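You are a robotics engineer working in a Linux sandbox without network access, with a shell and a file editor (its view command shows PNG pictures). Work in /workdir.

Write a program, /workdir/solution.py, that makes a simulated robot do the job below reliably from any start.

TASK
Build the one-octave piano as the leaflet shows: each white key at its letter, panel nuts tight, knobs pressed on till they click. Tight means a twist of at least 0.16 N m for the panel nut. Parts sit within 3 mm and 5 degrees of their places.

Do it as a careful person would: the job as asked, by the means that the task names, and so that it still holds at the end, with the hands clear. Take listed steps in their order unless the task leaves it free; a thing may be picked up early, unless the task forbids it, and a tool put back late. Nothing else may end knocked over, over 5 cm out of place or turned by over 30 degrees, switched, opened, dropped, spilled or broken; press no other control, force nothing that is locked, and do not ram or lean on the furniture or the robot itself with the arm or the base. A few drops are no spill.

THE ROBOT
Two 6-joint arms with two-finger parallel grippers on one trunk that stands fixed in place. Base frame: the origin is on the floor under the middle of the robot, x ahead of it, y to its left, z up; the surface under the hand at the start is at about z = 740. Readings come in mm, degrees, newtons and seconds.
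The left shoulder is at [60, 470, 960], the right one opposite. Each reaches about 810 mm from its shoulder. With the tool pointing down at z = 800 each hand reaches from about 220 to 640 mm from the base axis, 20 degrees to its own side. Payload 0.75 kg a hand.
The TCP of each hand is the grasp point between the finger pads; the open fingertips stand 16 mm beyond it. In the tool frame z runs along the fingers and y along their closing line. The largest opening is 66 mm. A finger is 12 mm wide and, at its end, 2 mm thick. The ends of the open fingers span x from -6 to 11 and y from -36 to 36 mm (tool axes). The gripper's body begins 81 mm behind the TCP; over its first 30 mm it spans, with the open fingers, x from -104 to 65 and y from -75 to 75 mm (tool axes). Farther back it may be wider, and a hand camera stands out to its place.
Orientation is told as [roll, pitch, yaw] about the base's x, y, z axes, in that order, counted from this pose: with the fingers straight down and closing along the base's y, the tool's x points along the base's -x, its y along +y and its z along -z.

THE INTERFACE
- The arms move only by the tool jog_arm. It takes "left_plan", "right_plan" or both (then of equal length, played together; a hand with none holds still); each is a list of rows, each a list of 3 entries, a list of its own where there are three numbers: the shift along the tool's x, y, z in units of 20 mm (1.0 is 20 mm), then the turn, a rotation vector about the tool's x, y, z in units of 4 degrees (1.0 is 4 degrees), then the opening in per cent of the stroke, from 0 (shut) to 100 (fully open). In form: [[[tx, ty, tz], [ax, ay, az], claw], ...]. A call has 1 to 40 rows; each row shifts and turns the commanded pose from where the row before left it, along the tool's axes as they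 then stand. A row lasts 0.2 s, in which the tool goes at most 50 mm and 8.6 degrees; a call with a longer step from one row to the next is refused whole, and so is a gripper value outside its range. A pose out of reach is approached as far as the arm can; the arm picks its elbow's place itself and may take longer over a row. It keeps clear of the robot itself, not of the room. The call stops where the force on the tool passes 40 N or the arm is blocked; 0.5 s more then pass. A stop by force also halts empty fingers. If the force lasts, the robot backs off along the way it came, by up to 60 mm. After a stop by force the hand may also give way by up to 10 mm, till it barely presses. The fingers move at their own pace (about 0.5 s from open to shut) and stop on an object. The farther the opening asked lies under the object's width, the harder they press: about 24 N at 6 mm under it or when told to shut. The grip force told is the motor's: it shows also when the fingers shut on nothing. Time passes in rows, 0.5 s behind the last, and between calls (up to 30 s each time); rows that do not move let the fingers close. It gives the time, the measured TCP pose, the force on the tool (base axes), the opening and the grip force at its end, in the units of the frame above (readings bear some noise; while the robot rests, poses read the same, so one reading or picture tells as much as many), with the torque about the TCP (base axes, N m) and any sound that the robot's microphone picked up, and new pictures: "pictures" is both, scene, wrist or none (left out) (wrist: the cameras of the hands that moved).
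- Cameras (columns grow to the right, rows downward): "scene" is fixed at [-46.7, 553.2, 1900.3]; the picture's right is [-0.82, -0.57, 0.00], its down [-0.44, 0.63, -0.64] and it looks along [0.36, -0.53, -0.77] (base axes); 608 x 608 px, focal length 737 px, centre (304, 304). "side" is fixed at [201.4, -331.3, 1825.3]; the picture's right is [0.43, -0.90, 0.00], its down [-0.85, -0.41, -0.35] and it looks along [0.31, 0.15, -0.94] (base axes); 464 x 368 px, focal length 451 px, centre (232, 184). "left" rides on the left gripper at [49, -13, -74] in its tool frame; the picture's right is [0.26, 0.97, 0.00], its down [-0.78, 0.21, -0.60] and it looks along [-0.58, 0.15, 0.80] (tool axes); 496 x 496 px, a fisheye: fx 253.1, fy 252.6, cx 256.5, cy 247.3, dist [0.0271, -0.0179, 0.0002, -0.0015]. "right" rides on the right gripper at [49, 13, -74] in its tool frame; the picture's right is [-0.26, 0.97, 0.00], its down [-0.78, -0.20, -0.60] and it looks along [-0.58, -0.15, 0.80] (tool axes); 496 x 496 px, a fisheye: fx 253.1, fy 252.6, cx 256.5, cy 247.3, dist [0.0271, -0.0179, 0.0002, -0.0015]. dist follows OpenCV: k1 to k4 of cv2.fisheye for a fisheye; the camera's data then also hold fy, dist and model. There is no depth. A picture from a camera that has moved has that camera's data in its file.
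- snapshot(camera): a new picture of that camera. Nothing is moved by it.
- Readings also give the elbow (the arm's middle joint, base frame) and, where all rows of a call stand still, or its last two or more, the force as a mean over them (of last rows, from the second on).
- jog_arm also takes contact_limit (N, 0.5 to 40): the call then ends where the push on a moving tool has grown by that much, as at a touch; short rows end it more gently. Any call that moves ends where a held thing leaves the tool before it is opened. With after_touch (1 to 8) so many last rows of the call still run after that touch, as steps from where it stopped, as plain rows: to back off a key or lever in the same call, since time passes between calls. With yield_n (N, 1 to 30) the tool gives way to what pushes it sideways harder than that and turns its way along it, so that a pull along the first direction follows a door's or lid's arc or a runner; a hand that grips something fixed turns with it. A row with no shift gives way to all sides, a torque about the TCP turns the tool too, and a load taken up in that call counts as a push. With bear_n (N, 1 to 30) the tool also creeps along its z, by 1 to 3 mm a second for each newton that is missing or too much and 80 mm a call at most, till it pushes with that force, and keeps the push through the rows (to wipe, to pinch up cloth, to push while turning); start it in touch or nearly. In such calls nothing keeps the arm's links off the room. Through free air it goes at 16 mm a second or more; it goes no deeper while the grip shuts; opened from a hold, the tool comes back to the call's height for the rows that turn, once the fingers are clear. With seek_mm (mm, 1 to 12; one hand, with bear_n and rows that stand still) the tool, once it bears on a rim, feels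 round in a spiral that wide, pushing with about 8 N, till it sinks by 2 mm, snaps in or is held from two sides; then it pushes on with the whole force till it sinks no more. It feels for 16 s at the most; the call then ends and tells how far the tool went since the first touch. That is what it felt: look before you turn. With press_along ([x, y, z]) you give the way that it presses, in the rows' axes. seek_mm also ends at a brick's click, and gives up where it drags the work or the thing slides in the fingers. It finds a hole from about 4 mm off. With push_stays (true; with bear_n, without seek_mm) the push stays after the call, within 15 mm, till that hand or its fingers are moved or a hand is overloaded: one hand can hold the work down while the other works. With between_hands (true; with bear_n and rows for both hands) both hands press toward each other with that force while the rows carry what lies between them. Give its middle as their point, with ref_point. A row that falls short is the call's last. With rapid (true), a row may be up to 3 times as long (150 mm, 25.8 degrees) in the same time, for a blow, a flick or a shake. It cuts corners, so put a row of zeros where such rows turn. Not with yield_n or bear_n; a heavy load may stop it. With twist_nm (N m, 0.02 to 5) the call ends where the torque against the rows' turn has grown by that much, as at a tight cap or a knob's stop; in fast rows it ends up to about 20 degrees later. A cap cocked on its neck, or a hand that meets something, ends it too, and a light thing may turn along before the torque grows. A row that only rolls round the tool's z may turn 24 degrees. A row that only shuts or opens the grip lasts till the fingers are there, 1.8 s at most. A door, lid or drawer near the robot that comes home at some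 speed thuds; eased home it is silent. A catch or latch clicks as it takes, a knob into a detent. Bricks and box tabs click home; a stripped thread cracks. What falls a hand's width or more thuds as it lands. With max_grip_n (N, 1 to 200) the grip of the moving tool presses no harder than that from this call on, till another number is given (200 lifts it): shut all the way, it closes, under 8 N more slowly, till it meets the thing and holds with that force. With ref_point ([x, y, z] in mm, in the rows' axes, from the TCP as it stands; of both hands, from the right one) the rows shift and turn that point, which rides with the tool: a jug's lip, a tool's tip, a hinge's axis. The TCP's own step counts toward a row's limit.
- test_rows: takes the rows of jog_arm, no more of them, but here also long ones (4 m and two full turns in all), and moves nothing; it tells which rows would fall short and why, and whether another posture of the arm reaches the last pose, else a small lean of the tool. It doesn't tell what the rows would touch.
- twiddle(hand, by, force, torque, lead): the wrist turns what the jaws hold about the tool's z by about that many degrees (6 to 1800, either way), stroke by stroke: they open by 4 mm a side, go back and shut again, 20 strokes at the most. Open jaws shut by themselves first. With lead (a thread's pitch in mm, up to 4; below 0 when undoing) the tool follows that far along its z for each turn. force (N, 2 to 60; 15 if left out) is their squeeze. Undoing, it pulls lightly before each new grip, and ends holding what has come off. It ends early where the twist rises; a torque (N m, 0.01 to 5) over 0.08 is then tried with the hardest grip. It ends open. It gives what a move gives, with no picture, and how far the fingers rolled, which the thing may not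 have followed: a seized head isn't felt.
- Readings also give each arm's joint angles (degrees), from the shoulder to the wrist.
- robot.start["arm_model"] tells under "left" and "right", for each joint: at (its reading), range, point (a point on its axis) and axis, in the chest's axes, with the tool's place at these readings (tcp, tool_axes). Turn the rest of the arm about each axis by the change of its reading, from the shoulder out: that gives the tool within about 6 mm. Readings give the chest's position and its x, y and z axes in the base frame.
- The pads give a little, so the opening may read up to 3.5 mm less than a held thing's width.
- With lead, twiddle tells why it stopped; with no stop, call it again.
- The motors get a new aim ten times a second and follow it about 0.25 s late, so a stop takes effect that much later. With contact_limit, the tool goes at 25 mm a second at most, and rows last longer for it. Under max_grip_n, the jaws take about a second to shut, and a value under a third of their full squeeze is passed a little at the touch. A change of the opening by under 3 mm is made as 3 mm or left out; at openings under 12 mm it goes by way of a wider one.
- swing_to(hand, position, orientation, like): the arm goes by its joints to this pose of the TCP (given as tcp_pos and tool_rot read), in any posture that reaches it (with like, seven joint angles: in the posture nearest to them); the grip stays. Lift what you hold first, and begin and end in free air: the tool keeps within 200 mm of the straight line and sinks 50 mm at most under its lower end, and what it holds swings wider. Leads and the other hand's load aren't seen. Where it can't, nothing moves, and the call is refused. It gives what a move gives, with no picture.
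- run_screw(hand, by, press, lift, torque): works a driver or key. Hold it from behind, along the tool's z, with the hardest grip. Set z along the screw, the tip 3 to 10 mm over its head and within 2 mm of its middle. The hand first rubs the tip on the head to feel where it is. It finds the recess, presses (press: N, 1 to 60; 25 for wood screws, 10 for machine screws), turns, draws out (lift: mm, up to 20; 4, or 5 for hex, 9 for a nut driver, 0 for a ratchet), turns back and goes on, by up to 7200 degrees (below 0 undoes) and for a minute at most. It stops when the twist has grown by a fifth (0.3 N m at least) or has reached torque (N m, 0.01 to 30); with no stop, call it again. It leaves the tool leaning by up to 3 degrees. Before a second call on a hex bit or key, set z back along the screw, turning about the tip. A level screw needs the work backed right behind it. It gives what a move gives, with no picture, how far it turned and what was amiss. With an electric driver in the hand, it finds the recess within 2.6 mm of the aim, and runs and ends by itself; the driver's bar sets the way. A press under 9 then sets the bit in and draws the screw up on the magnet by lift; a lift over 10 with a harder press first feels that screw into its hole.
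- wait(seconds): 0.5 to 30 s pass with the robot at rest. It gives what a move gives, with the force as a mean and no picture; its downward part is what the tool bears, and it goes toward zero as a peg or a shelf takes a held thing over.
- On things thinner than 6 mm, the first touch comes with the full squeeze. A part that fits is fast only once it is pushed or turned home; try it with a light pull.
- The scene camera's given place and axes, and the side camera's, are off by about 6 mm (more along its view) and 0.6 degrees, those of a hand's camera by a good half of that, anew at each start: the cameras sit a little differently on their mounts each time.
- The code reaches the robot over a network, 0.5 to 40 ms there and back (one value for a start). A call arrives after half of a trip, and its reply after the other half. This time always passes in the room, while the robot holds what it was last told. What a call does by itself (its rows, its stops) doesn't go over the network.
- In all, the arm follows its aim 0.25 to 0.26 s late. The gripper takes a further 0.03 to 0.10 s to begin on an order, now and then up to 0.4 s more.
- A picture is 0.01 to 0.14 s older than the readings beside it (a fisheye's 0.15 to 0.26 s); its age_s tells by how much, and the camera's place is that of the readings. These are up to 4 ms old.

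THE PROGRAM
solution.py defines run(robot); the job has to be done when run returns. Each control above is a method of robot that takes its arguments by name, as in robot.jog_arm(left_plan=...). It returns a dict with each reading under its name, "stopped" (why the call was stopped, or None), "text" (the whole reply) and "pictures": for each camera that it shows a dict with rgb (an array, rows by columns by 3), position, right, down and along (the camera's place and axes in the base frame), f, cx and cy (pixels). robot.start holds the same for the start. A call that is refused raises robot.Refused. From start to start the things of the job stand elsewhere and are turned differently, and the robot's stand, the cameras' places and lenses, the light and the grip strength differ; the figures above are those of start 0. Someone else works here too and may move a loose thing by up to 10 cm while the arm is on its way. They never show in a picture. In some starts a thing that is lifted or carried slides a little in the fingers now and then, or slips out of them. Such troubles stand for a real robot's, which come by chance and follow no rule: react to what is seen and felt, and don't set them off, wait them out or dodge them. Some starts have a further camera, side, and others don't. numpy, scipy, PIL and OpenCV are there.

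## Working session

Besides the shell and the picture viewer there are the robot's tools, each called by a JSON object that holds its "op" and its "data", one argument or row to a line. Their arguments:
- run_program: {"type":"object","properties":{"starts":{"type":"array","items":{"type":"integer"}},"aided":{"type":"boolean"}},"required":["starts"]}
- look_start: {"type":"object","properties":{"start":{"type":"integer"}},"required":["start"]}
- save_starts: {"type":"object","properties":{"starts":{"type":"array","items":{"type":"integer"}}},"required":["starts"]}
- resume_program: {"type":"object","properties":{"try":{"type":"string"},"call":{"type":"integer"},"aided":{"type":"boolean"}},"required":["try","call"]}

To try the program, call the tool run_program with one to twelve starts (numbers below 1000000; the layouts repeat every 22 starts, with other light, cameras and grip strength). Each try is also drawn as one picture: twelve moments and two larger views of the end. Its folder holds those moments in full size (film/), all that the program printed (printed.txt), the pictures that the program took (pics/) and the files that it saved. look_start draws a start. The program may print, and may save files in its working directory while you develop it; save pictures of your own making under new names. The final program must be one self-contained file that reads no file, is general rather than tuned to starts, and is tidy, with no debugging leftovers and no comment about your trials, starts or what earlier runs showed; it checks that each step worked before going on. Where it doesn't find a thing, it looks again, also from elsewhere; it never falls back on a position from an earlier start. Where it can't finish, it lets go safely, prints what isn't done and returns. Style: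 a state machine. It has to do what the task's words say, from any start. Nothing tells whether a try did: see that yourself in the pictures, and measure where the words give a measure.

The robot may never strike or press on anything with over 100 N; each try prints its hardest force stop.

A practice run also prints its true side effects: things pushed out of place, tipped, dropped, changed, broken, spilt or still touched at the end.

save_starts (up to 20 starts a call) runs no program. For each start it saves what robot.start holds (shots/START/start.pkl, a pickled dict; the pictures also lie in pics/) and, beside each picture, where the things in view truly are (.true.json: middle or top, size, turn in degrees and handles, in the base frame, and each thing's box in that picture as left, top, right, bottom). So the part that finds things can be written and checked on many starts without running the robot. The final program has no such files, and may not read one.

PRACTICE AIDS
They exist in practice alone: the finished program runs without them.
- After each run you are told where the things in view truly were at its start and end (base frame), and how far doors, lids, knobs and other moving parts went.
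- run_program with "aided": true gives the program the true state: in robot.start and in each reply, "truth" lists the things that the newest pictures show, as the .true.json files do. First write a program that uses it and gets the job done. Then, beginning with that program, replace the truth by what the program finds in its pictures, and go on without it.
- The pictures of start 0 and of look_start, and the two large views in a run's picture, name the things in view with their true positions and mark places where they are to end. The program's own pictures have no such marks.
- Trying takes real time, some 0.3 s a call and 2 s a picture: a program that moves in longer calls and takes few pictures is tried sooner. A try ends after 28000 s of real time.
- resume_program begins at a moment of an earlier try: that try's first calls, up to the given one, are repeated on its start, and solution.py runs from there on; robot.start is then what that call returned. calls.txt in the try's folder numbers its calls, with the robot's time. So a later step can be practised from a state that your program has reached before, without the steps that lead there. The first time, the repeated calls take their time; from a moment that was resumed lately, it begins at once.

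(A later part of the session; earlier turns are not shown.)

```bash
cd /workdir; cat lib/60_plan.py
```

```text
# ---------------------------------------------------------------- grips, ways and free room

JOINT_MARGIN = np.array([5, 1.2, 5, 5, 4, 5])
EASY_REACH, TRUNK_X = 572.0, 252.0
HOVER, RELEASE, ELBOW_ROOM, TUG_STEPS = 42.0, 4.0, 40.0, 12
Grip = namedtuple('Grip', 'tool held width span cost final')
Leg = namedtuple('Leg', 'side grip opening spot')
Tug = namedtuple('Tug', 'grip opening poses')


def pinches(x, y, z, headings, width, cost, final=True, leans=range(-30, 46, 5)):
    """Grips with the fingertips at one place of a part, the camera toward each heading, at every lean toward it."""
    found = []
    for heading, lean in itertools.product(headings, leans):
        tool = shift(x, y, z + 5 * abs(math.sin(math.radians(lean)))) @ turn(2, heading) @ turn(1, lean) @ turn(0, 180) @ shift(*-TIP)
        found.append(Grip(tool, tool, width, width, cost + (lean / 16) ** 2, final and abs(lean) < 26))
    return found


@functools.cache
def grips(part):
    found = []
    if part.kind == 'white':
        x, width = float(part.shape.boxes[-3, 0].mean()), float(np.ptp(part.shape.boxes[-3, 0]))
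        for y, z, heading in itertools.product((-12, 3, 16, 27), (3, 7), (-90, 90)):
            found += pinches(x, y, z, [heading], width, ((y - 10) / 16) ** 2 + z / 4 + 2 * (heading > 0))
        found += pinches(0, -45, 3, (-90, 90), 22.6, 5, False) + pinches(x, 50, 3, (-90, 90), width, 3, False)
        found += pinches(tail_x(part), 44.7, 14.5, (0, 180), 13, 3.5)
    elif part.kind == 'black':
        for y, heading in itertools.product((-25, -12, 0), (-90, 90)):
            found += pinches(0, y, 14.5, [heading], 10.7, ((y - 8) / 16) ** 2 + 1.5 * (heading > 0))
        for y in (-30, 8, 32):
            found += pinches(0, y, 3, (-90, 90), 11.7, ((y - 8) / 20) ** 2, False)
        found += pinches(0, 24.7, 14.5, (0, 180), 13, 4, False)
    elif part.kind == 'board':
        for x in (-45, -30, -15, 0, 15, 30, 45):
            found += pinches(x, 8.9, 3, (0, 180), 12.4, (x / 22) ** 2)
    elif part.kind == 'panel':
        for x in (-25, 0, 25):
            found += pinches(x, 0, 1.2, (0, 180), 58, (x / 20) ** 2)
    elif part.kind == 'case':
        leans = (-20, -10, 0, 10, 20)
        for side in (-1, 1):
            for x in (25, 75):
                found += pinches(side * x, -79.9, 13.2, (0, 180), 4.2, 1, leans=leans) + pinches(side * x, 79, 38, (0, 180), 6, 1, leans=(-5, 0, 5))
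            for y, z in ((-68, 15), (-25, 15), (33, 37), (70, 37)):
                found += pinches(side * 107.5, y, z, (-90, 90), 21, 0, leans=leans)
            found += pinches(side * STUD_X, STUD_Y, 57.5, (0, 90, 180, 270), 5, 5, leans=(0,))
    else:
        found = pinches(0, 0, 4, range(0, 360, 30), 2 * float(part.shape.hi[0]), 0, False)
        found = [g._replace(final=True, tool=g.tool @ shift(TIP[0]), held=g.held @ shift(TIP[0])) if g.cost == 0 else g for g in found]
    return found


def skewed(grip, yaw, roll):
    """A grip that comes in askew, for the sake of reach; the part swings into line as the fingers shut."""
    tip, a, b = apply(grip.tool, TIP), math.radians(abs(yaw)), math.radians(abs(roll))
    span = round(grip.width / math.cos(a) + 22 * math.tan(a) + 16 * b)
    swing = turn(2, yaw) @ twist(np.r_[0, 0, 0, roll * np.cross(grip.tool[:3, 1], (0, 0, 1))])
    tool = shift(*tip + (0, 0, (span / 2 + 5) * b)) @ swing @ shift(*-tip) @ grip.tool
    return grip._replace(tool=tool, span=span, cost=grip.cost + (yaw / 11) ** 2 + (roll / 5) ** 2)


@functools.cache
def hand_points(gap, sway=0.0):
    """Points on the skin of the fingers, the camera and the gripper's body; sway widens the fingers toward their roots."""
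    points = [(x, side * (gap / 2 + y), 16 - back) for back in (0, 3, 6, 9, 13, 18, 25, 35, 46) for side in (-1, 1)
              for x in np.linspace(-1.3 - 0.36 * back, 8.7 + 0.21 * back, 5) for y in (0, 1.8 + (0.42 + sway) * back)]
    points += itertools.product((-26, 0, 28), (-gap / 2 - 27 - 61 * sway, -gap / 2, gap / 2, gap / 2 + 27 + 61 * sway), (-45,))
    points += itertools.product((35, 65), (-30, 0, 30), (-66,))
    points += itertools.product(np.linspace(-104, 65, 7), np.linspace(-75, 75, 7), (-81,))
    points += itertools.product((-104, 65), (-75, 75), (-111,))
    return np.array(points)


def skin(shape):
    """Points on the edges of a shape."""
    return shape.edges[::3, :3]


def spread_out(poses, points):
    return points @ np.swapaxes(poses[:, :3, :3], 1, 2) + poses[:, None, :3, 3]


def raised(T, height):
    return shift(z=height) @ T


def clearance(X, solids, up_to):
    """For each set of points, how far it stays from these shapes at their poses."""
    least = np.full(X.shape[:2], up_to)
    for shape, T in solids:
        local = (X - T[:3, 3]) @ T[:3, :3]
        near = ((local > shape.lo - up_to) & (local < shape.hi + up_to)).all(2)
        if near.any():
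            least[near] = np.minimum(least[near], shape.distance(local[near]))
    return least.min(1, initial=up_to)


def gap_between(thing, solids):
    return clearance(apply(thing.pose, skin(thing.shape))[None], solids, ELBOW_ROOM)[0]


class Planner:
    """Chooses grips, ways and places that the arms reach and that touch nothing."""

    def __init__(self, world):
        self.world = world

    def clearance(self, X, without=(), up_to=20.0):
        return clearance(X, self.world.obstacles(without), up_to)

    def strain(self, side, tools):
        """A cost for nearing the trunk or the ends of the joints at these poses and above them; infinite beyond."""
        q = self.world.hands[side].readings_for(np.stack([tools, raised(tools, HOVER)]))
        room = (np.minimum(q - JOINT_LOW, JOINT_HIGH - q) / JOINT_MARGIN - 1).min((0, 2))
        room = np.minimum(room, (tools[:, 0, 3] - HAND * tools[:, 0, 2] - TRUNK_X) / 12)
        return np.where(room > 0, 3 * np.exp(-np.abs(room) / 1.8), np.inf)

    def rate(self, side, choices, pose, play, without=()):
        """The cost of having each grip, opened by play, on a part at this pose; infinite where it cannot be."""
        tools = pose @ np.array([g.tool for g in choices])
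        cost = self.strain(side, tools)
        k = np.flatnonzero(np.isfinite(cost))
        if len(k):
            X = spread_out(tools[k], np.array([hand_points(min(choices[i].span + play, Arm.FULL_GAP), 0.06 * (play > RELEASE)) for i in k]))
            room = np.minimum(self.clearance(X, without, 6.0), 1.5 * (X[..., 2].min(1) - TABLE_Z))
            cost[k] += np.where(room > 0.2, 1.5 * np.exp(-np.abs(room) / 1.5), np.inf)
        return cost

    def pick_costs(self, side, thing, choices, without=()):
        """The cost of each grip on a thing where it lies, and the opening to come down with."""
        plays = np.array([12.0, 8.0, 5.0])
        costs = np.array([self.rate(side, choices, thing.pose, play, without) + (12 - play) / 4 for play in plays])
        return costs.min(0), np.array([g.span for g in choices]) + plays[costs.argmin(0)]

    def seat_costs(self, thing, choices, seat, drops=np.array([3.0, 0.0])):
        """The cost of each grip for fitting a part, and how high above its seat it has to be let go."""
        costs = np.array([self.rate('right', choices, raised(self.world.case.pose @ seat, drop), RELEASE, [thing]) + drop / 2 for drop in drops])
        return costs.min(0), drops[costs.argmin(0)]

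    def fitting(self, thing, grip):
        """The seat of a held part, turned as suits wrist and camera if the part is round, and the height to let go at."""
        options, grip = [], grip._replace(tool=inv(thing.local), span=grip.width)
        for yaw in range(0, 360, 15) if thing.shape.round else [0]:
            seat = thing.part.seat @ turn(2, yaw)
            cost, drop = self.seat_costs(thing, [grip], seat, np.array([4.5, 3.0, 1.5, 0.0]))
            hand = self.world.hands['right']
            roll = hand.readings_for(self.world.case.pose @ seat @ grip.tool)[5]
            cost += (roll / 110) ** 4 + max(roll, 0) / 40 * (thing.part.kind == 'nut') + norm((seat @ grip.tool @ hand.mount)[:2, 3]) / 30
            options.append((cost[0], seat, drop[0]))
        return min(options, key=lambda o: o[0])[1:]

    def turning_grip(self, nut):
        """The grip on a nut that leaves the wrist the most room to turn it."""
        finals = [g for g in grips(nut.part) if g.final]
        return min(finals, key=lambda g: abs(self.world.hands['right'].readings_for(nut.pose @ g.tool)[5] + 110))

    def handiest(self, part):
        """The thing to serve as this part: of loose ones that are alike, the one that is easiest to take."""
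        def trouble(thing):
            choices = grips(thing.part)
            return min((self.pick_costs(side, thing, choices)[0] + [g.cost + 8 * (side == 'left' or not g.final) for g in choices]).min()
                       for side in SHOULDER)

        thing = self.world.thing(part)
        alike = [t for t in self.world.loose() if t.part.kind == part.kind]
        if part.kind in ('black', 'nut') and thing.parent is None and alike:
            best = min(alike, key=trouble)
            thing.part, best.part = best.part, part
        return self.world.thing(part)

    def leg(self, thing):
        """The next move of a part: straight to its seat, or to a spot on the table from where it can go there."""
        finals = [g for g in grips(thing.part) if g.final]
        at_seat = self.seat_costs(thing, finals, thing.part.seat)[0] + [g.cost for g in finals]
        if thing.shape.round:
            at_seat[:] = at_seat.min()
        if not np.isfinite(at_seat).any():
            return None
        costs, openings = self.pick_costs('right', thing, finals)
        k = np.argmin(costs + at_seat)
        direct = Leg('right', finals[k], openings[k], None) if np.isfinite(costs[k] + at_seat[k]) else None
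        if costs[k] + at_seat[k] < at_seat.min() + 6:
            return direct
        cost, ferry = self.ferry(thing, self.picks(thing), finals, at_seat)
        return ferry if cost + 3 < costs[k] + at_seat[k] else direct

    def aside(self, thing, picks, reserved=()):
        """A leg that ends on the table, away from the reserved shapes; None if there is none."""
        finals = [g for g in grips(thing.part) if g.final]
        return self.ferry(thing, picks, finals, np.array([g.cost for g in finals]), reserved)[1]

    def spots(self, thing, reserved):
        """Free places on the table, with a cost for a near neighbour."""
        yaws = [0] if thing.shape.round else range(0, 360, 20)
        poses = np.array([on_table(x, y, yaw) for x in range(290, 620, 25) for y in range(-500, 260, 25) for yaw in yaws])
        X = spread_out(poses, thing.shape.edges[::8, :3])
        fit = (X[:, :, 0].min(1) > self.world.front) & (clearance(X, reserved, ELBOW_ROOM + 1) > ELBOW_ROOM)
        room = self.clearance(X[fit], [thing], 25.0)
        return poses[fit][room > 9], (25 - room[room > 9]) / 8

    def ferry(self, thing, picks, finals, at_seat, reserved=()):
        """The cheapest way, by one of these picks, to a spot where a final grip can be had: its cost and its leg."""
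        spots, crowded = self.spots(thing, reserved)
        after = np.array([self.strain('right', spots @ finals[k].tool) + at_seat[k] for k in np.argsort(at_seat)[:12]]).min(0)
        after = np.where(np.isfinite(after), after, 30 + norm(spots[:, :2, 3] - SHOULDER['right'][:2]) / 20) + crowded
        after += norm(spots[:, :2, 3] - thing.pose[:2, 3]) / 300
        options = []
        for cost, side, grip, opening in picks:
            total = cost / 2 + self.strain(side, spots @ grip.held) + after
            options += [(total[i], Leg(side, grip, opening, spots[i])) for i in np.argsort(total)[:10]]
        best = np.inf, None
        for cost, leg in sorted(options, key=lambda o: o[0])[:40]:
            cost += self.rate(leg.side, [leg.grip._replace(tool=leg.grip.held, span=leg.grip.width)], leg.spot, 10, [thing])[0]
            best = min(best, (cost, leg), key=lambda o: o[0])
        return best

    def picks(self, thing):
        """The best ways for either hand to take a thing, skewed ones only if need be: cost, side, grip and opening."""
        options, plain = [], grips(thing.part)
        for skews in ([], [(yaw, 0) for yaw in (-30, -15, 15, 30)], itertools.product((-30, -15, 0, 15, 30), (-15, 15))):
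            choices = [skewed(g, *skew) for skew in skews for g in plain if not g.final and thing.part.kind in ('white', 'black')]
            choices = choices if skews else plain
            for side in SHOULDER if choices else ():
                costs, openings = self.pick_costs(side, thing, choices)
                costs += [g.cost for g in choices]
                options += [(costs[k], side, choices[k], openings[k]) for k in np.argsort(costs)[:10] if np.isfinite(costs[k])]
            if any(option[0] < 14 for option in options):
                break
        return options

    def stretch(self, case_poses, parts):
        """How far the farthest of these seats lies from the right shoulder."""
        seats = spread_out(case_poses, np.array([part.seat[:3, 3] for part in parts]))
        return norm(seats[..., :2] - self.world.hands['right'].stand[:2, 3] - SHOULDER['right'][:2]).max(1)

    def tugs(self, without=()):
        """All ways to slide the case by one of its walls, each with its cost."""
        case, choices = self.world.case, grips(CASE)
        costs, openings = self.pick_costs('right', case, choices, without)
        costs += [g.cost for g in choices]
        places = {tuple(apply(choices[k].tool, TIP)[:2].round()): k for k in np.argsort(-costs) if np.isfinite(costs[k])}
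        rim, inside = np.vstack([CASE.shape.edges[::3, :3] * (1, 1, 0) + (0, 0, z) for z in (1, 18)]), [*self.world.family(case), *without]
        rim = rim[(np.abs(rim[:, :2]) > CASE.shape.hi[:2] - 1).any(1)]
        margin = min(9.0, self.clearance(apply(case.pose, rim)[None], inside)[0] - 0.5)
        for (place, k), heading in itertools.product(places.items(), range(0, 360, 15)):
            poses = self.slide(case.pose, np.array(place), heading)
            turned = np.abs([yaw_of(inv(self.world.case_at_first) @ T) for T in poses])
            free = (self.clearance(spread_out(poses, rim), inside, 10.0) > margin) & np.isfinite(self.strain('right', poses @ choices[k].tool))
            for n in np.flatnonzero(np.logical_and.accumulate(free & (turned < 22)))[2:]:
                yield 0.6 * n + 0.3 * turned[n] + 2 * costs[k], Tug(choices[k], openings[k], poses[:n + 1])

    def pull(self, parts, without=()):
        """The best tug for bringing these seats nearer; None if there is no room."""
        def far(pose):
            return max(self.stretch(pose[None], parts)[0], EASY_REACH)

        options = sorted(((cost + far(tug.poses[-1]), tug) for cost, tug in self.tugs(without)), key=lambda o: o[0])
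        return next((tug for cost, tug in options[:120] if cost < far(self.world.case.pose) - 6 and (without or self.leaves_room(tug))), None)

    def make_room(self, thing):
        """A short tug after which a thing that lies close to the case can be taken; None if there is none."""
        options = sorted((o for o in self.tugs() if gap_between(thing, [(CASE.shape, o[1].poses[-1])]) > 30), key=lambda o: o[0])
        return next((tug for _, tug in options[:120] if self.can_take(thing, tug.poses[-1]) and self.leaves_room(tug)), None)

    def can_take(self, thing, case_pose):
        """True if a hand could get at a thing, were the case at this pose."""
        case, before = self.world.case, self.world.case.local
        case.local = case_pose
        costs = [self.rate(side, grips(thing.part), thing.pose, 10).min() for side in SHOULDER]
        case.local = before
        return np.isfinite(costs).any()

    def leaves_room(self, tug):
        """True if a tug, even one that goes a little too far, leaves the parts next to the case to be taken."""
        ends = [poses[-1] @ inv(poses[-2]) @ poses[-1] for poses in (tug.poses, tug.poses[:TUG_STEPS])]
        return all(self.can_take(t, T) or not self.can_take(t, self.world.case.pose)
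                   for t, T in itertools.product(self.world.loose(), ends) if gap_between(t, [(CASE.shape, T)]) < ELBOW_ROOM)

    def clearing(self, thing, parts):
        """A part that keeps the hands from this thing, or the case from the arm, and a leg that takes it away; None if there is none."""
        movable = [t for t in self.world.loose() if t.part is not PANEL]
        if self.picks(thing):
            tug = self.pull(parts, movable)
            reserved = [(CASE.shape, T) for T in tug.poses[::-3]] if tug else []
        else:
            reserved, movable = [(thing.shape, thing.pose)], [t for t in movable if t is not thing]
        for other in sorted(movable, key=lambda t: gap_between(t, reserved)):
            leg = self.aside(other, self.picks(other), reserved) if gap_between(other, reserved) < 0.7 * ELBOW_ROOM else None
            if leg:
                return other, leg
        return None

    @staticmethod
    def slide(pose, place, heading, step=6.0, gyration=150.0):
        """The poses of the case while one place of it is pulled along a straight line."""
        poses, way = [], step * turn(2, heading)[:3, 0]
        for _ in range(28):
            v = way @ pose[:3, :3]
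            angle = math.degrees((place[0] * v[1] - place[1] * v[0]) / (gyration ** 2 + place @ place))
            pose = shift(*way) @ pose @ shift(*place) @ turn(2, angle) @ shift(*-place)
            poses.append(pose)
        return np.array(poses)

    def within_reach(self, side, tool):
        """The pose, drawn toward the shoulder if the arm is too short for it."""
        inward = np.r_[(SHOULDER[side] - tool[:3, 3])[:2], 0]
        poses = np.array([shift(*(d * inward / norm(inward))) @ tool for d in range(0, 120, 2)])
        return poses[np.argmax(self.world.hands[side].readings_for(poses)[:, 2] > JOINT_LOW[2] + 1)]

    def hover(self, side, tool, gap):
        """A pose over a grip from which to look at it."""
        poses = np.array([self.within_reach(side, raised(tool, HOVER + more)) for more in range(0, 60, 8)])
        free = self.clearance(spread_out(poses, hand_points(gap)), [WALL, LEAFLET_STAND]) > 9
        return poses[np.argmax(free) if free.any() else -1]

    def way(self, side, goal, gap, held=None):
        """Goals for going up, across at the lowest safe height, and down to a pose."""
        start, points = self.world.hands[side].pose, hand_points(gap)
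        if held:
            points = np.vstack([points, apply(held.local, skin(held.shape))])
        lowest = [apply(T, points)[:, 2].min() - TABLE_Z for T in (start, goal)]
        for height in range(40, 150, 8):
            ends = [self.within_reach(side, raised(T, max(0, height - low))) for T, low in zip((start, goal), lowest)]
            X = spread_out(np.array([ends[0], *line(side, *ends, 10)]), points)
            if self.clearance(X[:, X[..., 2].min(0) < TABLE_Z + 90], [held, WALL, LEAFLET_STAND]).min() > 12 and X[..., 2].min() > TABLE_Z + 33:
                break
        return [*ends, goal]
```

```bash
cd /workdir; cat lib/50_arm.py lib/30_arm_model.py lib/00_head.py
```

```text
# ---------------------------------------------------------------- moving an arm

TIP = np.array([3.7, 0.0, 16.0])


class Trouble(Exception):
    """A step did not work."""


def line(side, start, end, step):
    """Poses on the straight way between two tool poses, rolling the way round that the wrist can."""
    lean = Rotation.align_vectors([end[:3, 2]], [start[:3, 2]])[0].as_rotvec(degrees=True)
    change, roll = inverse(side, end) - inverse(side, start), yaw_of(inv(twist(np.r_[0, 0, 0, lean]) @ start) @ end)
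    roll += 360 * round((change[5] - change[0] - roll) / 360)
    n = int(max(norm(end[:3, 3] - start[:3, 3]) / step, math.hypot(roll, norm(lean)) / min(5.0, step / 3))) + 1
    return [frame((twist(np.r_[0, 0, 0, u * lean]) @ start @ turn(2, u * roll))[:3, :3], start[:3, 3] + u * (end[:3, 3] - start[:3, 3]))
            for u in np.arange(1, n + 1) / n]


def angles_of(T):
    return Rotation.from_matrix((T @ DOWN)[:3, :3]).as_euler('xyz', degrees=True)


def pose_from(position, angles):
    return frame(Rotation.from_euler('xyz', angles, degrees=True).as_matrix(), position) @ DOWN


def on_grid(T):
    """A pose as coarse as the robot keeps its command."""
    return pose_from(T[:3, 3].round(1), angles_of(T).round(2))


class Arm:
    """Drives one soft arm to true poses.  It aims beyond each joint's sag and friction, and learns both."""
    FULL_GAP = 66.0
    ROCK = np.array([0.6, 0.7, 0.0])
    STIFFNESS = 3750.0
    SAG, SAG_RANGE = np.array([0.0, -1.2, -0.45, 0.0, 0.0, 0.0]), np.array([0.12, 0.5, 0.35, 0.25, 0.3, 0.25])
    FRICTION = np.array([0.15, 0.88, 0.43, 0.1, 0.1, 0.1])

    def __init__(self, robot, world, side):
        self.robot, self.world, self.side, self.hand = robot, world, side, world.hands[side]
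        self.sag, self.friction = self.SAG, self.FRICTION
        self.opening, self.reply, self.doubt, self.clicks = self.FULL_GAP, robot.start, 1.0, 0
        self.aim, self.aim_known, self.rows_sent = self.reading(robot.start, side), False, 0

    @staticmethod
    def reading(reply, side):
        return pose_from(reply[side + '_tcp_pos'], reply[side + '_tool_rot'])

    @property
    def pose(self):
        return self.hand.pose

    @property
    def gap(self):
        return self.reply[self.side + '_finger_gap']

    @property
    def thrust(self):
        return self.reply[self.side + '_contact_force'][2]

    @property
    def torque(self):
        return self.reply[self.side + '_ft_torque'][2]

    def call(self, control, **arguments):
        try:
            self.reply = getattr(self.robot, control)(**arguments)
        except self.robot.Refused as refusal:
            raise Trouble(f'the robot refused a move ({refusal})') from refusal
        self.clicks += bool(re.search('heard:.*(snap|click)', self.reply['text']))
        self.world.moved(self.hand, inverse(self.side, self.reading(self.reply, self.side)))
        return self.reply

    def regain_aim(self):
        """Command a pose outright, where the hand stands; this also clears what rounding has added up."""
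        self.aim, self.aim_known, self.rows_sent = on_grid(forward(self.side, self.hand.q + self.sag)), True, 0
        self.call('swing_to', hand=self.side, position=self.aim[:3, 3].tolist(), orientation=angles_of(self.aim).tolist(),
                  like=list(self.reply[self.side + '_joint angles']))

    def row(self, step=np.zeros(6)):
        step = np.r_[step[:3].round(1), step[3:].round(2)]
        self.aim, self.rows_sent = on_grid(self.aim @ twist(step)), self.rows_sent + step.any()
        return [(step[:3] / 20).tolist(), (step[3:] / 4).tolist(), 100 * float(min(self.opening / self.FULL_GAP, 1))]

    def send(self, aims, rest, picture=False, **options):
        """Play commanded poses as rows, and some rows of rest; True if they all ran."""
        rows = []
        for aim in aims:
            step = untwist(inv(self.aim) @ aim)
            for left in range(int(max(norm(step[:3]) / 48, norm(step[3:]) / 8.3)) + 1, 0, -1):
                rows.append(self.row(untwist(inv(self.aim) @ aim) / left))
        return self.play(rows + [self.row()] * rest, picture, **options)

    def play(self, rows, picture=False, **options):
        while rows:
            batch, rows = rows[:40], rows[40:]
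            self.call('jog_arm', **{self.side + '_plan': batch}, pictures='wrist' if picture and not rows else 'none', **options)
            if self.reply['stopped']:
                self.aim, self.aim_known = on_grid(self.reading(self.reply, self.side)), False
                return False
        return True

    def roll_to(self, angle, pace, sink=0.0, picture=False, **options):
        """Turn the last joint alone, by so many degrees a row, sinking by so many mm a turn; True if it got there."""
        by = angle - self.hand.q[5]
        n = int(abs(by) / pace) + 1
        rows = [self.row(np.array([0, 0, sink / 360, 0, 0, 1]) * by / n) for _ in range(n)]
        return self.play(rows + [self.row()] * picture, picture, **options)

    def follow(self, poses, picture=False, free=True):
        """Lead the tool through true poses.  In free air, where it comes to rest teaches sag and friction."""
        q = np.vstack([self.hand.q, self.hand.readings_for(np.array(poses))])
        way = np.clip((q[1:] - q[np.maximum(np.arange(len(poses)) - 1, 0)]) / 0.04, -1, 1)
        aims = [forward(self.side, v) for v in q[1:] + self.sag + way * self.friction]
        if not self.send(aims, 2 if picture else 1, picture):
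            raise Trouble(f'the {self.side} arm was stopped ({self.reply["stopped"]})')
        self.doubt = min(self.doubt + 0.15 + np.abs(q[-1] - q[0])[:3].sum() / 20, 1.5)
        self.aim_known &= bool(q[:, 2].min() > 18 and not (free and np.abs(q[-1] - self.hand.q).max() > 2.2))
        if free and self.thrust > 22:
            raise Trouble(f'the {self.side} hand has met something')
        if free and self.aim_known and self.thrust < 8:
            steady = np.abs(q[-1] - q[max(len(q) - 3, 0)])[:3].min() > 0.1 and len(poses) < 4
            gain = self.doubt / (self.doubt + 1) if steady else 0.25
            short = gain * np.clip(q[-1] - self.hand.q, -0.6, 0.6) * (np.abs(way[-1]) > 0.9)
            self.doubt *= 1 - gain * steady
            self.sag = np.clip(self.sag + 0.7 * short, self.SAG - self.SAG_RANGE, self.SAG + self.SAG_RANGE)
            self.friction = np.clip(self.friction + 0.3 * short * way[-1], 0.6 * self.FRICTION, 1.45 * self.FRICTION)

    def move(self, *goals, step=20.0, picture=False, free=True):
        """Go straight from goal to goal, slowing down before the last."""
        poses = [self.pose]
        for goal in goals:
            poses += line(self.side, poses[-1], goal, step)
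        last = untwist(inv(poses[-1]) @ poses[-2])
        if norm(last[:3]) > 5 or norm(last[3:]) > 1.5:
            poses[-1:-1] = [poses[-1] @ twist(u * last) for u in (0.35, 0.08)]
        self.follow(poses[1:], picture, free)

    def rocked(self, pose, notches, point=TIP):
        """A pose tipped about a point of the tool.  One notch more at each step keeps every joint turning, so that none sticks."""
        pivot = apply(pose, point)
        return shift(*pivot) @ twist(np.r_[0, 0, 0, turn(2, self.hand.q[0])[:3, :3] @ self.ROCK * notches]) @ shift(*-pivot) @ pose

    def step_to(self, goal, picture=False, free=True):
        """A short, exact move."""
        self.follow([self.pose @ twist(0.55 * untwist(inv(self.pose) @ goal)), goal], picture, free)

    def push(self, pose, force):
        """Bear straight down on what the tool meets at this pose, by aiming each joint beyond it."""
        q = self.hand.readings_for(pose)
        levers = np.degrees((pose[:3, :3] @ jacobian(self.side, q)[:3])[2])
        return self.send([forward(self.side, q + self.sag - levers * force / self.STIFFNESS)], 3)

    def miss(self, goal, points=TIP):
        """How far these points of the tool lie from where the goal has them."""
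        return apply(self.pose, points) - apply(goal, points)

    def set_opening(self, opening, picture=False):
        self.opening = opening
        self.send([], 6, picture)

    def view(self):
        """The newest picture of this hand."""
        pictures = self.reply['pictures'] if self.side in self.reply['pictures'] else self.robot.snapshot(camera=self.side)['pictures']
        return View(pictures[self.side])


# ---------------------------------------------------------------- the arm's geometry

SHOULDER = dict(left=np.array([60.0, 470.0, 960.0]), right=np.array([60.0, -470.0, 960.0]))
UPPER_ARM, FOREARM, HAND = (59.55, 0.0, 300.0), 300.0, 199.8
UPPER_LENGTH, UPPER_ANGLE = math.hypot(*UPPER_ARM), math.degrees(math.atan2(UPPER_ARM[0], UPPER_ARM[2]))
JOINT_LOW, JOINT_HIGH = np.array([-100, -60, 24, -100, 9, -170]), np.array([100, 69.3, 165, 100, 122, 170])


def forward(side, q):
    """The tool's pose at the six joint angles."""
    elbow = shift(*SHOULDER[side]) @ turn(2, q[0]) @ turn(1, q[1]) @ shift(*UPPER_ARM)
    return elbow @ turn(1, q[2]) @ shift(z=FOREARM) @ turn(2, q[3]) @ turn(1, q[4]) @ turn(2, q[5]) @ shift(z=HAND)


def jacobian(side, q):
    """The twists of the tool, in its own axes, for one degree of each joint."""
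    back = inv(forward(side, q))
    return np.stack([untwist(back @ forward(side, q + 0.01 * e)) / 0.01 for e in np.eye(6)], 1)


def inverse(side, T):
    """The joint angles that bring the tool to each pose T, or as near as the stretched arm comes."""
    x, y, z = np.moveaxis(T[..., :3, 3] - HAND * T[..., :3, 2] - SHOULDER[side], -1, 0)
    span = np.clip(np.sqrt(x * x + y * y + z * z), 50, UPPER_LENGTH + FOREARM - 1e-6)
    bend = np.arccos((span ** 2 - UPPER_LENGTH ** 2 - FOREARM ** 2) / (2 * UPPER_LENGTH * FOREARM))
    rise = np.arccos((span ** 2 + UPPER_LENGTH ** 2 - FOREARM ** 2) / (2 * span * UPPER_LENGTH))
    waist, shoulder = np.arctan2(y, x), np.arctan2(np.hypot(x, y), z) - rise
    c, s, cp, sp = (f(angle)[..., None] for angle in (waist, shoulder + bend) for f in (np.cos, np.sin))
    out, across = c * T[..., 0, :3] + s * T[..., 1, :3], c * T[..., 1, :3] - s * T[..., 0, :3]
    down, along = cp * out - sp * T[..., 2, :3], sp * out + cp * T[..., 2, :3]
    wrist = np.arctan2(across[..., 2], down[..., 2]), np.arccos(np.clip(along[..., 2], -1, 1)), np.arctan2(along[..., 1], -along[..., 0])
    return np.degrees(np.stack([waist, shoulder, bend, *wrist], -1)) + (0, -UPPER_ANGLE, UPPER_ANGLE, 0, 0, 0)


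"""Build the one-octave piano with two soft arms, steered by the hand cameras.

The program knows the shapes of the kit.  It finds them in the pictures of the hands, keeps
their poses and the errors of the arms in one Kalman filter, and closes every grasp and every
fit by looking again.  Lengths are mm and angles degrees; poses are 4 x 4 matrices.
"""
import enum
import functools
import itertools
import math
import re
from collections import Counter, namedtuple

import cv2
import numpy as np
from numpy.lib.stride_tricks import sliding_window_view
from scipy.linalg import block_diag
from scipy.ndimage import gaussian_filter1d, uniform_filter1d
from scipy.optimize import least_squares, linear_sum_assignment
from scipy.spatial.transform import Rotation

TABLE_Z = 740.0


# ---------------------------------------------------------------- poses

def frame(R=None, p=(0, 0, 0)):
    T = np.eye(4)
    if R is not None:
        T[:3, :3] = R
    T[:3, 3] = p
    return T


def shift(x=0.0, y=0.0, z=0.0):
    return frame(None, (x, y, z))


def turn(axis, angle):
    c, s = math.cos(math.radians(angle)), math.sin(math.radians(angle))
    i, j = (axis + 1) % 3, (axis + 2) % 3
    T = np.eye(4)
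    T[i, i], T[i, j], T[j, i], T[j, j] = c, -s, s, c
    return T


def inv(T):
    return frame(T[:3, :3].T, -T[:3, :3].T @ T[:3, 3])


def apply(T, X):
    return np.asarray(X) @ T[:3, :3].T + T[:3, 3]


def twist(v):
    """The pose of a shift and a rotation vector."""
    return frame(cv2.Rodrigues(np.radians(np.array(v[3:], float)))[0], v[:3])


def untwist(T):
    return np.concatenate([T[:3, 3], Rotation.from_matrix(T[:3, :3]).as_rotvec(degrees=True)])


def adjoint(T):
    """Turns a small twist of the frame T into the same motion of the frame that T is given in."""
    R, A = T[:3, :3], np.zeros((6, 6))
    A[:3, :3] = A[3:, 3:] = R
    A[:3, 3:] = np.radians(np.cross(T[:3, 3], R.T).T)
    return A


def on_table(x, y, yaw, z=0.0):
    return shift(x, y, TABLE_Z + z) @ turn(2, yaw)


def yaw_of(T):
    return math.degrees(math.atan2(T[1, 0], T[0, 0]))


def tilt_of(T):
    return math.degrees(math.acos(np.clip(T[2, 2], -1, 1)))


def norm(v, axis=-1):
    return np.linalg.norm(v, axis=axis)


DOWN = turn(1, 180)
```

```bash
cd /workdir; cat lib/40_world.py
```

```text
# ---------------------------------------------------------------- what is where

JOINT_DOUBT = np.array([0.6, 0.7, 0.7, 2.8, 2.8, 3.5])
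STAND_DOUBT = np.array([4.5, 4.5, 3.0, 0.35, 0.35, 0.0])
POSTURE_DOUBT = np.array([0.7, 0.7, 0.9, 0.22, 0.22, 0.12])
READING_DOUBT = np.array([0.15, 0.15, 0.12, 0.05, 0.05, 0.05])
GRIPPED, SLIDING = np.array([0.8, 0.15, 0.7, 0.35, 1.0, 0.3]), np.array([2.5, 0.25, 2.5, 0.5, 5.0, 0.4])
LEVEL = np.diag([1, 1, 0, 0, 0, 1])


class Hand:
    """The true pose of a tool: the readings with steady errors of stand and joints, and a rest that changes with posture."""

    def __init__(self, side, slot, q):
        self.side, self.slot, self.q = side, slice(slot, slot + 18), q
        self.errors, self.mount, self.parent, self.anchored = np.zeros((3, 6)), None, None, False
        self.shoulder = shift(*SHOULDER[side])

    @property
    def stand(self):
        return self.shoulder @ twist(self.errors[0]) @ inv(self.shoulder)

    @property
    def pose(self):
        return self.stand @ forward(self.side, self.q + self.errors[1]) @ twist(self.errors[2])

    @property
    def camera(self):
        return self.pose @ self.mount

    def readings_for(self, T):
        return inverse(self.side, inv(self.stand) @ T @ inv(twist(self.errors[2]))) - self.errors[1]

    def freedom(self):
        return np.hstack([adjoint(inv(self.pose) @ self.shoulder), jacobian(self.side, self.q + self.errors[1]), np.eye(6)])

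    def correct(self, change):
        self.errors = self.errors + change.reshape(3, 6)


class Thing:
    """A piece of the kit, with its pose on the table, in a hand or in the case."""

    def __init__(self, part, slot):
        self.part, self.slot = part, slice(slot, slot + 6)
        self.parent, self.local, self.found = None, None, False
        self.agreement, self.edges, self.misses = 0.0, 0.0, 0
        self.letters, self.nearest = np.zeros(len(WHITES)), np.inf

    @property
    def shape(self):
        return self.part.shape

    @property
    def pose(self):
        return self.local if self.parent is None else self.parent.pose @ self.local

    @property
    def least_edges(self):
        return 6 if self.shape.round else 100 if self.part is CASE else 0.3 * self.shape.radius

    @property
    def recognised(self):
        return self.part.kind != 'white' or (self.nearest < 200 and WHITES[self.letters.argmax()] is self.part)

    def freedom(self):
        return np.eye(6)

    def correct(self, change):
        if self.local is not None:
            self.local = self.local @ twist(change)


class World:
    """One Kalman filter over the errors of both arms and the poses of all things."""

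    def __init__(self, joints):
        self.hands = {side: Hand(side, 18 * i, q) for i, (side, q) in enumerate(joints.items())}
        self.things = [Thing(part, 36 + 6 * i) for i, part in enumerate([CASE, *LEAFLET])]
        self.case = self.things[0]
        self.nodes = [*self.hands.values(), *self.things]
        self.P = np.diag(np.r_[np.tile(np.r_[STAND_DOUBT, JOINT_DOUBT, POSTURE_DOUBT], 2), np.zeros(6 * len(self.things))] ** 2)
        self.fixtures, self.front, self.case_at_first = {}, 0.0, None

    def thing(self, part):
        return next(t for t in self.things if t.part is part)

    def loose(self):
        return [t for t in self.things[1:] if t.found and t.parent is None]

    def family(self, thing):
        """A thing and all that sits in it."""
        return [t for t in self.things if thing in (t, t.parent)]

    def shape_of(self, thing):
        return assembled(tuple(t.part for t in self.family(thing)[1:])) if thing is self.case else thing.shape

    def obstacles(self, without=()):
        """Shapes and poses of all that a hand must not touch."""
        things = [t for t in self.things if t.found and t not in without]
        pins = [(PINS, self.case.pose)] if self.case in things else []
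        return [(t.shape, t.pose) for t in things] + pins + [f for f in self.fixtures.items() if f[0] not in without]

    def note_fixtures(self):
        """Where the parts first lay tells where the table reaches and where battens and leaflet stand."""
        panel, case = self.thing(PANEL), self.case.pose
        if self.case_at_first is None:
            self.case_at_first = case
            self.fixtures[LEAFLET_STAND] = on_table(case[0, 3] + CASE.shape.hi[1] + 35, case[1, 3], 0)
            self.front = min(apply(t.pose, t.shape.edges[:, :3])[:, 0].min() for t in self.things if t.found) + 5
        if panel.found and BATTENS not in self.fixtures:
            self.fixtures[BATTENS] = panel.pose

    # ---- the filter

    def sway(self, node):
        """How the state's errors move a hand or thing, as a twist of the base frame."""
        S = np.zeros((6, len(self.P)))
        while node is not None:
            S[:, node.slot] = adjoint(node.pose) @ node.freedom()
            node = node.parent
        return S

    def relative(self, thing, other_sway):
        return adjoint(inv(thing.pose)) @ (self.sway(thing) - other_sway)

    def correct(self, change):
        for node in self.nodes:
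            node.correct(change[node.slot])

    def save(self):
        return self.P.copy(), [dict(vars(node)) for node in self.nodes]

    def restore(self, saved):
        self.P = saved[0].copy()
        for node, fields in zip(self.nodes, saved[1]):
            vars(node).update(fields)

    def gain(self, H, information):
        return self.P @ H.T @ np.linalg.inv(np.eye(len(H)) + information @ H @ self.P @ H.T)

    def shrink(self, H, information):
        self.P = self.P - self.gain(H, information) @ information @ H @ self.P
        self.P = (self.P + self.P.T) / 2

    def loosen(self, thing, sigma, about=np.eye(4)):
        """A thing may have moved by sigma, in the axes of a frame that is given in its own."""
        A = adjoint(about) * sigma
        self.P[thing.slot, thing.slot] += A @ A.T

    def put(self, thing, pose, sigma, parent=None):
        """Forget what was known of a thing's pose and begin anew."""
        self.P[thing.slot, :] = self.P[:, thing.slot] = 0
        thing.parent, thing.local = parent, pose if parent is None else inv(parent.pose) @ pose
        for t in self.family(thing):
            t.found, t.misses = True, 0
        self.loosen(thing, sigma)

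    def sight(self, hand, thing, pose, sigma):
        """A thing is seen lying at this pose; its place on the table shares the errors of the hand that sees it."""
        self.put(thing, pose, np.zeros(6))
        here, A = shift(*pose[:3, 3]), np.eye(len(self.P))
        A[thing.slot] = adjoint(inv(pose) @ here) @ LEVEL @ adjoint(inv(here)) @ self.sway(hand)
        self.P = A @ self.P @ A.T
        self.loosen(thing, sigma)

    def lose(self, thing):
        """A thing is no longer where it was; its pose stays as the place to begin the search."""
        thing.parent, thing.local = None, thing.pose
        for t in self.family(thing):
            t.found = False

    def attach(self, thing, parent):
        """From now on the thing moves with this hand or thing, or lies still."""
        A = np.eye(len(self.P))
        A[thing.slot] = self.relative(thing, self.sway(parent))
        self.P = A @ self.P @ A.T
        thing.parent, thing.local = parent, thing.pose if parent is None else inv(parent.pose) @ thing.pose

    def moved(self, hand, q):
        step = untwist(inv(forward(hand.side, hand.q)) @ forward(hand.side, q))
        keep, rest = math.exp(-norm(step[:3]) / 120 - norm(step[3:]) / 30), slice(hand.slot.stop - 6, hand.slot.stop)
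        hand.q, hand.errors = q, hand.errors * [[1], [1], [keep]]
        self.P[rest, :] *= keep
        self.P[:, rest] *= keep
        self.P[rest, rest] += np.diag((1 - keep ** 2) * POSTURE_DOUBT ** 2 + READING_DOUBT ** 2)

    # ---- pictures

    def scene(self, hand, things):
        back = inv(hand.camera)
        return [(t.shape, back @ t.pose) for t in things]

    def others(self, hand, thing=None):
        without = self.family(thing) if thing else []
        return self.scene(hand, [t for t in self.things if t.found and t not in without])

    def look(self, hand, view, focus=None):
        """Take in a picture, catch up with what has slid, drop what has gone and seek what is missing."""
        if not hand.anchored:
            if not self.anchor(hand, view):
                return
        elif self.case.found or not self.find_case(hand, view):
            self.observe(hand, view)
        changed = False
        for thing in self.things:
            if thing.parent is self.case and (thing is not focus or self.case.agreement < 0.4):
                continue
            if thing.found and thing.edges > thing.least_edges and thing.agreement < (0.5 if thing in (focus, self.case) else 0.3):
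                changed |= self.catch_up(hand, view, thing, thing is focus)
            elif thing.edges > thing.least_edges:
                thing.misses = 0
        for thing in self.things:
            if thing.found and thing.parent is None and (thing.agreement > 0.3 or thing is focus):
                changed |= self.read_letter(hand, view, thing, thing is focus and not thing.recognised)
        if self.search(hand, view) or changed:
            self.observe(hand, view)

    def anchor(self, hand, view):
        """Learn how a hand truly stands from a first clear sight of the case; True if that worked."""
        before = self.save()
        if self.case.found:
            good = self.observe(hand, view, 40) and self.case.agreement > 0.5 and self.case.edges > 120
        else:
            good = self.find_case(hand, view)
        if not good:
            self.restore(before)
        hand.anchored = good
        return good

    def catch_up(self, hand, view, thing, urgent):
        """Seek a thing that the picture does not bear out, close to where it was; True if its state changed."""
        sigma, about = (5, 7, 0.3, 0.1, 0.1, 5) if thing.parent is None else (2, 2, 4, 5, 3, 2), np.eye(4)
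        if thing.parent is hand:
            sigma, about = SLIDING, inv(thing.local) @ shift(*TIP)
        T, agreement, edges = fit(view, self.shape_of(thing), inv(hand.camera) @ thing.pose, sigma, self.others(hand, thing), about)
        if agreement > max(0.5, thing.agreement + 0.15) and edges > thing.least_edges:
            self.put(thing, hand.camera @ T, np.zeros(6), thing.parent)
            self.loosen(thing, np.multiply(sigma, 0.5), about)
            return True
        thing.misses += (thing.agreement < 0.3) * (2 if urgent else 1)
        if thing.misses >= 2 and thing.parent is None:
            self.lose(thing)
        return not thing.found

    def find_wall(self, views):
        """The dark joint between table and wall, from pictures with their cameras' poses."""
        x, y = np.arange(330, 750, 5.0), np.arange(-800, -540, 2.0)
        valleys = []
        for view, camera in views:
            uv = view.project(apply(inv(camera), np.stack(np.broadcast_arrays(x[:, None], y, TABLE_Z), -1)))
            level = np.ma.array(np.log(view.colours(uv, 0.6).mean(2).clip(0) + 5), mask=~view.sees(uv))
            valleys.append(2 * level[:, 8:-8] - level[:, 16:] - level[:, :-16])
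        depth = np.ma.median(np.ma.vstack(valleys), 0).filled(0)
        if depth.min() < -0.2:
            self.fixtures[WALL] = on_table(500, y[8 + depth.argmin()], 0)

    def observe(self, hand, view, guesses=14):
        """Take in a picture, from other guesses too if the camera's place is doubtful; True if the picture fits."""
        before, best, rng = self.save(), (-1.0, None), np.random.default_rng(0)
        guess, (variance, axes) = np.zeros(len(self.P)), np.linalg.eigh(self.P)
        for _ in range(guesses):
            quality, doubtful = self.refine(hand, view, guess)
            if not doubtful or quality > 0.62:
                return quality > 0.4
            best = max(best, (quality, self.save()), key=lambda b: b[0])
            self.restore(before)
            guess = axes @ (np.sqrt(np.abs(variance)) * rng.normal(size=len(guess)))
        if best[0] > 0.5:
            self.restore(best[1])
        return best[0] > 0.5

    def refine(self, hand, view, guess):
        """Fit all found things to a picture.  Give the share of edges that agree, and whether most began far off."""
        things, total, doubtful = [t for t in self.things if t.found], guess.copy(), None
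        self.correct(guess)
        for t in self.things:
            t.agreement = t.edges = 0.0
        for (scale, reach), finer in zip((*STAGES, (1, 2.5)), (10, 4, 0, 0)):
            scene, sway, last = self.scene(hand, things), self.sway(hand), reach < 3
            H = np.array([self.relative(t, sway) for t in things])
            distance = np.array([max(norm(apply(T, shape.middle)), 80) for shape, T in scene])
            variance = np.einsum('tij,tij->ti', H @ self.P, H) * [[1] * 3 + [math.radians(t.shape.radius) ** 2] * 3 for t in things]
            doubt = 2 * np.sqrt(np.abs(variance.sum(1))) * view.focal[0] / distance
            which = [i for i, t in enumerate(things) if doubt[i] >= finer and distance[i] < 520 and not (last and t.agreement < 0.3)]
            doubtful = doubt[distance < 520].min(initial=np.inf) > 10 if doubtful is None else doubtful
            if not which:
                self.correct(-total * last)
                continue
            sure = [i for i, t in enumerate(things) if last or (t.parent is hand and scale <= 2)]
            probes = Probes(view, scene, which, scale, reach, sure)
            stack, change = H[which].reshape(-1, len(self.P)), np.zeros(len(self.P))
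            for spread in spreads(scale, reach):
                found, w = probes.nearest((probes.slope * (H @ change)[probes.thing]).sum(1), spread)
                blocks = [self.evidence(probes, i, found, w / scale ** 2, distance[i]) for i in which]
                information = block_diag(*[b[:, :6] for b in blocks])
                pull = np.concatenate([b[:, 6] for b in blocks])
                change = self.gain(stack, information) @ (pull + information @ stack @ total) - total
            if last:
                self.shrink(stack, information)
            elif scale == 1:
                at = (probes.slope * (H @ change)[probes.thing]).sum(1)
                for i in which:
                    things[i].agreement, things[i].edges = probes.agreement(at, i)
            self.correct(change)
            total += change
        quality = self.pooled(things)[0]
        self.case.agreement, self.case.edges = self.pooled(self.family(self.case))
        return quality, doubtful

    @staticmethod
    def pooled(things):
        edges = sum(t.edges for t in things)
        return sum(t.agreement * t.edges for t in things) / (edges + 10), edges

    @staticmethod
    def evidence(probes, i, found, w, distance):
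        """Information matrix and pull of one thing's edges, held to what the shape's own errors allow."""
        mine = probes.thing == i
        J = probes.slope[mine]
        block = (J.T * w[mine]) @ np.c_[J, found[mine]] * 5 / (1 + probes.strength[mine].sum() / 30)
        floor = np.array([0.05 + 0.0015 * distance] * 3 + [0.08] * 3) ** 2
        return np.linalg.solve(np.eye(6) + block[:, :6] * floor, block)

    def find_case(self, hand, view):
        """Find the case in a picture whose camera is known only roughly; True if that worked."""
        before, top = self.save(), TopView(view, hand.camera, self.others(hand), 20 + len(self.family(self.case)) / 2)
        for (x, y, yaw), half in itertools.product(top.candidates(self.shape_of(self.case), 2, 0.3), (0, 180)):
            self.sight(hand, self.case, on_table(x, y, yaw + half), (12, 12, 0.05, 0.02, 0.02, 4))
            if self.observe(hand, view) and self.case.agreement > 0.58 and self.case.edges > 150:
                return True
            self.restore(before)
        return False

    def search(self, hand, view):
        """Look through a picture for the things that are missing; True if any turned up."""
        news, tops, lost = False, {}, [t for t in self.things[1:] if not t.found and t.parent is None]
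        for kind in dict.fromkeys(t.part.kind for t in lost):
            missing = [t for t in lost if t.part.kind == kind]
            z, height = (BATTEN_HEIGHT, 22) if kind == 'panel' else (0, 10)
            if height not in tops:
                tops[height] = TopView(view, hand.camera, self.others(hand), height)
            for x, y, yaw in tops[height].candidates(missing[0].shape, len(missing) + 2):
                best = self.examine(hand, view, missing[0].part, on_table(x, y, yaw, z)) if missing else None
                if best and best[0].kind == kind:
                    part, pose = best
                    thing = next((t for t in missing if t.part is part), missing[0])
                    missing.remove(thing)
                    self.sight(hand, thing, pose @ shift((tail_x(part) - tail_x(thing.part)) / 2), (3, 3, 0.05, 0.02, 0.02, 2))
                    thing.letters, thing.nearest = np.zeros(len(WHITES)), np.inf
                    self.read_letter(hand, view, thing, True)
                    news, tops = True, {}
        return news

    def examine(self, hand, view, part, guess):
        """The part and pose that a place in the picture shows, or None."""
        camera, others, best = hand.camera, self.others(hand), (0.0, None, None)
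        variants = [WHITES[i] for i in (0, 1, 2, 7)] if part.kind == 'white' else [NUTS[0], *KNOBS] if part.shape.round else [part]
        for variant, half in itertools.product(variants, (0,) if part.shape.round else (0, 180)):
            start = inv(camera) @ guess @ turn(2, half) @ shift(-0.7 * tail_x(variant))
            T, agreement, edges = fit(view, variant.shape, start, (5, 7, 0.5, 0.2, 0.2, 5), others)
            lo, hi = variant.shape.lo - 4, variant.shape.hi + 4
            score = agreement + likeness(view, variant.shape, T, (lo[0], hi[0], lo[1], hi[1], min(hi[2] - 4, 12)), others)
            if edges > 0.5 * variant.shape.radius * 200 / norm(T[:3, 3]) and score > best[0]:
                best = score, variant, camera @ T
        if best[0] < 1.2 or apply(best[2], best[1].shape.edges[:, :3])[:, 0].min() < self.front - 45:
            return None
        return best[1], on_table(*best[2][:2, 3], yaw_of(best[2]), guess[2, 3] - TABLE_Z)

    def read_letter(self, hand, view, thing, urgent):
        """Weigh the letters that a loose white key may bear, and share them out anew; True if one was read."""
        T = inv(hand.camera) @ thing.pose
        letter = apply(T, [(x, y, KEY_HEIGHT) for x in (-6, 6) for y in (-57, -45)])
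        distance = norm(letter.mean(0))
        if thing.part.kind != 'white' or (distance > 0.85 * thing.nearest and not urgent) or not view.sees(view.project(letter)).all():
            return False
        others, scores, poses = self.others(hand, thing), [], {}
        for part in WHITES:
            start = T @ shift((tail_x(thing.part) - tail_x(part)) / 2)
            poses[part], agreement, _ = fit(view, part.shape, start, (3, 1.5, 0.3, 0.1, 0.1, 2), others)
            scores.append(agreement + likeness(view, part.shape, poses[part], (-9, 9, -60, -42, KEY_HEIGHT), others))
        thing.letters = thing.letters + (np.array(scores) - max(scores)) * (200 / distance) ** 2
        thing.nearest = min(thing.nearest, distance)
        loose = [t for t in self.things if t.part.kind == 'white' and t.parent is None]
        parts = [t.part for t in loose]
        votes = [[t.letters[WHITE_NAMES.index(p.name)] * t.found for p in parts] for t in loose]
        for t, k in zip(loose, linear_sum_assignment(votes, maximize=True)[1]):
            if t is thing or (t.found and parts[k] is not t.part):
                t.local = t.local @ (inv(T) @ poses[parts[k]] if t is thing else shift((tail_x(t.part) - tail_x(parts[k])) / 2))
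                self.loosen(t, (2, 0.5, 0, 0, 0, 1.5))
            t.part = parts[k]
        return True
```

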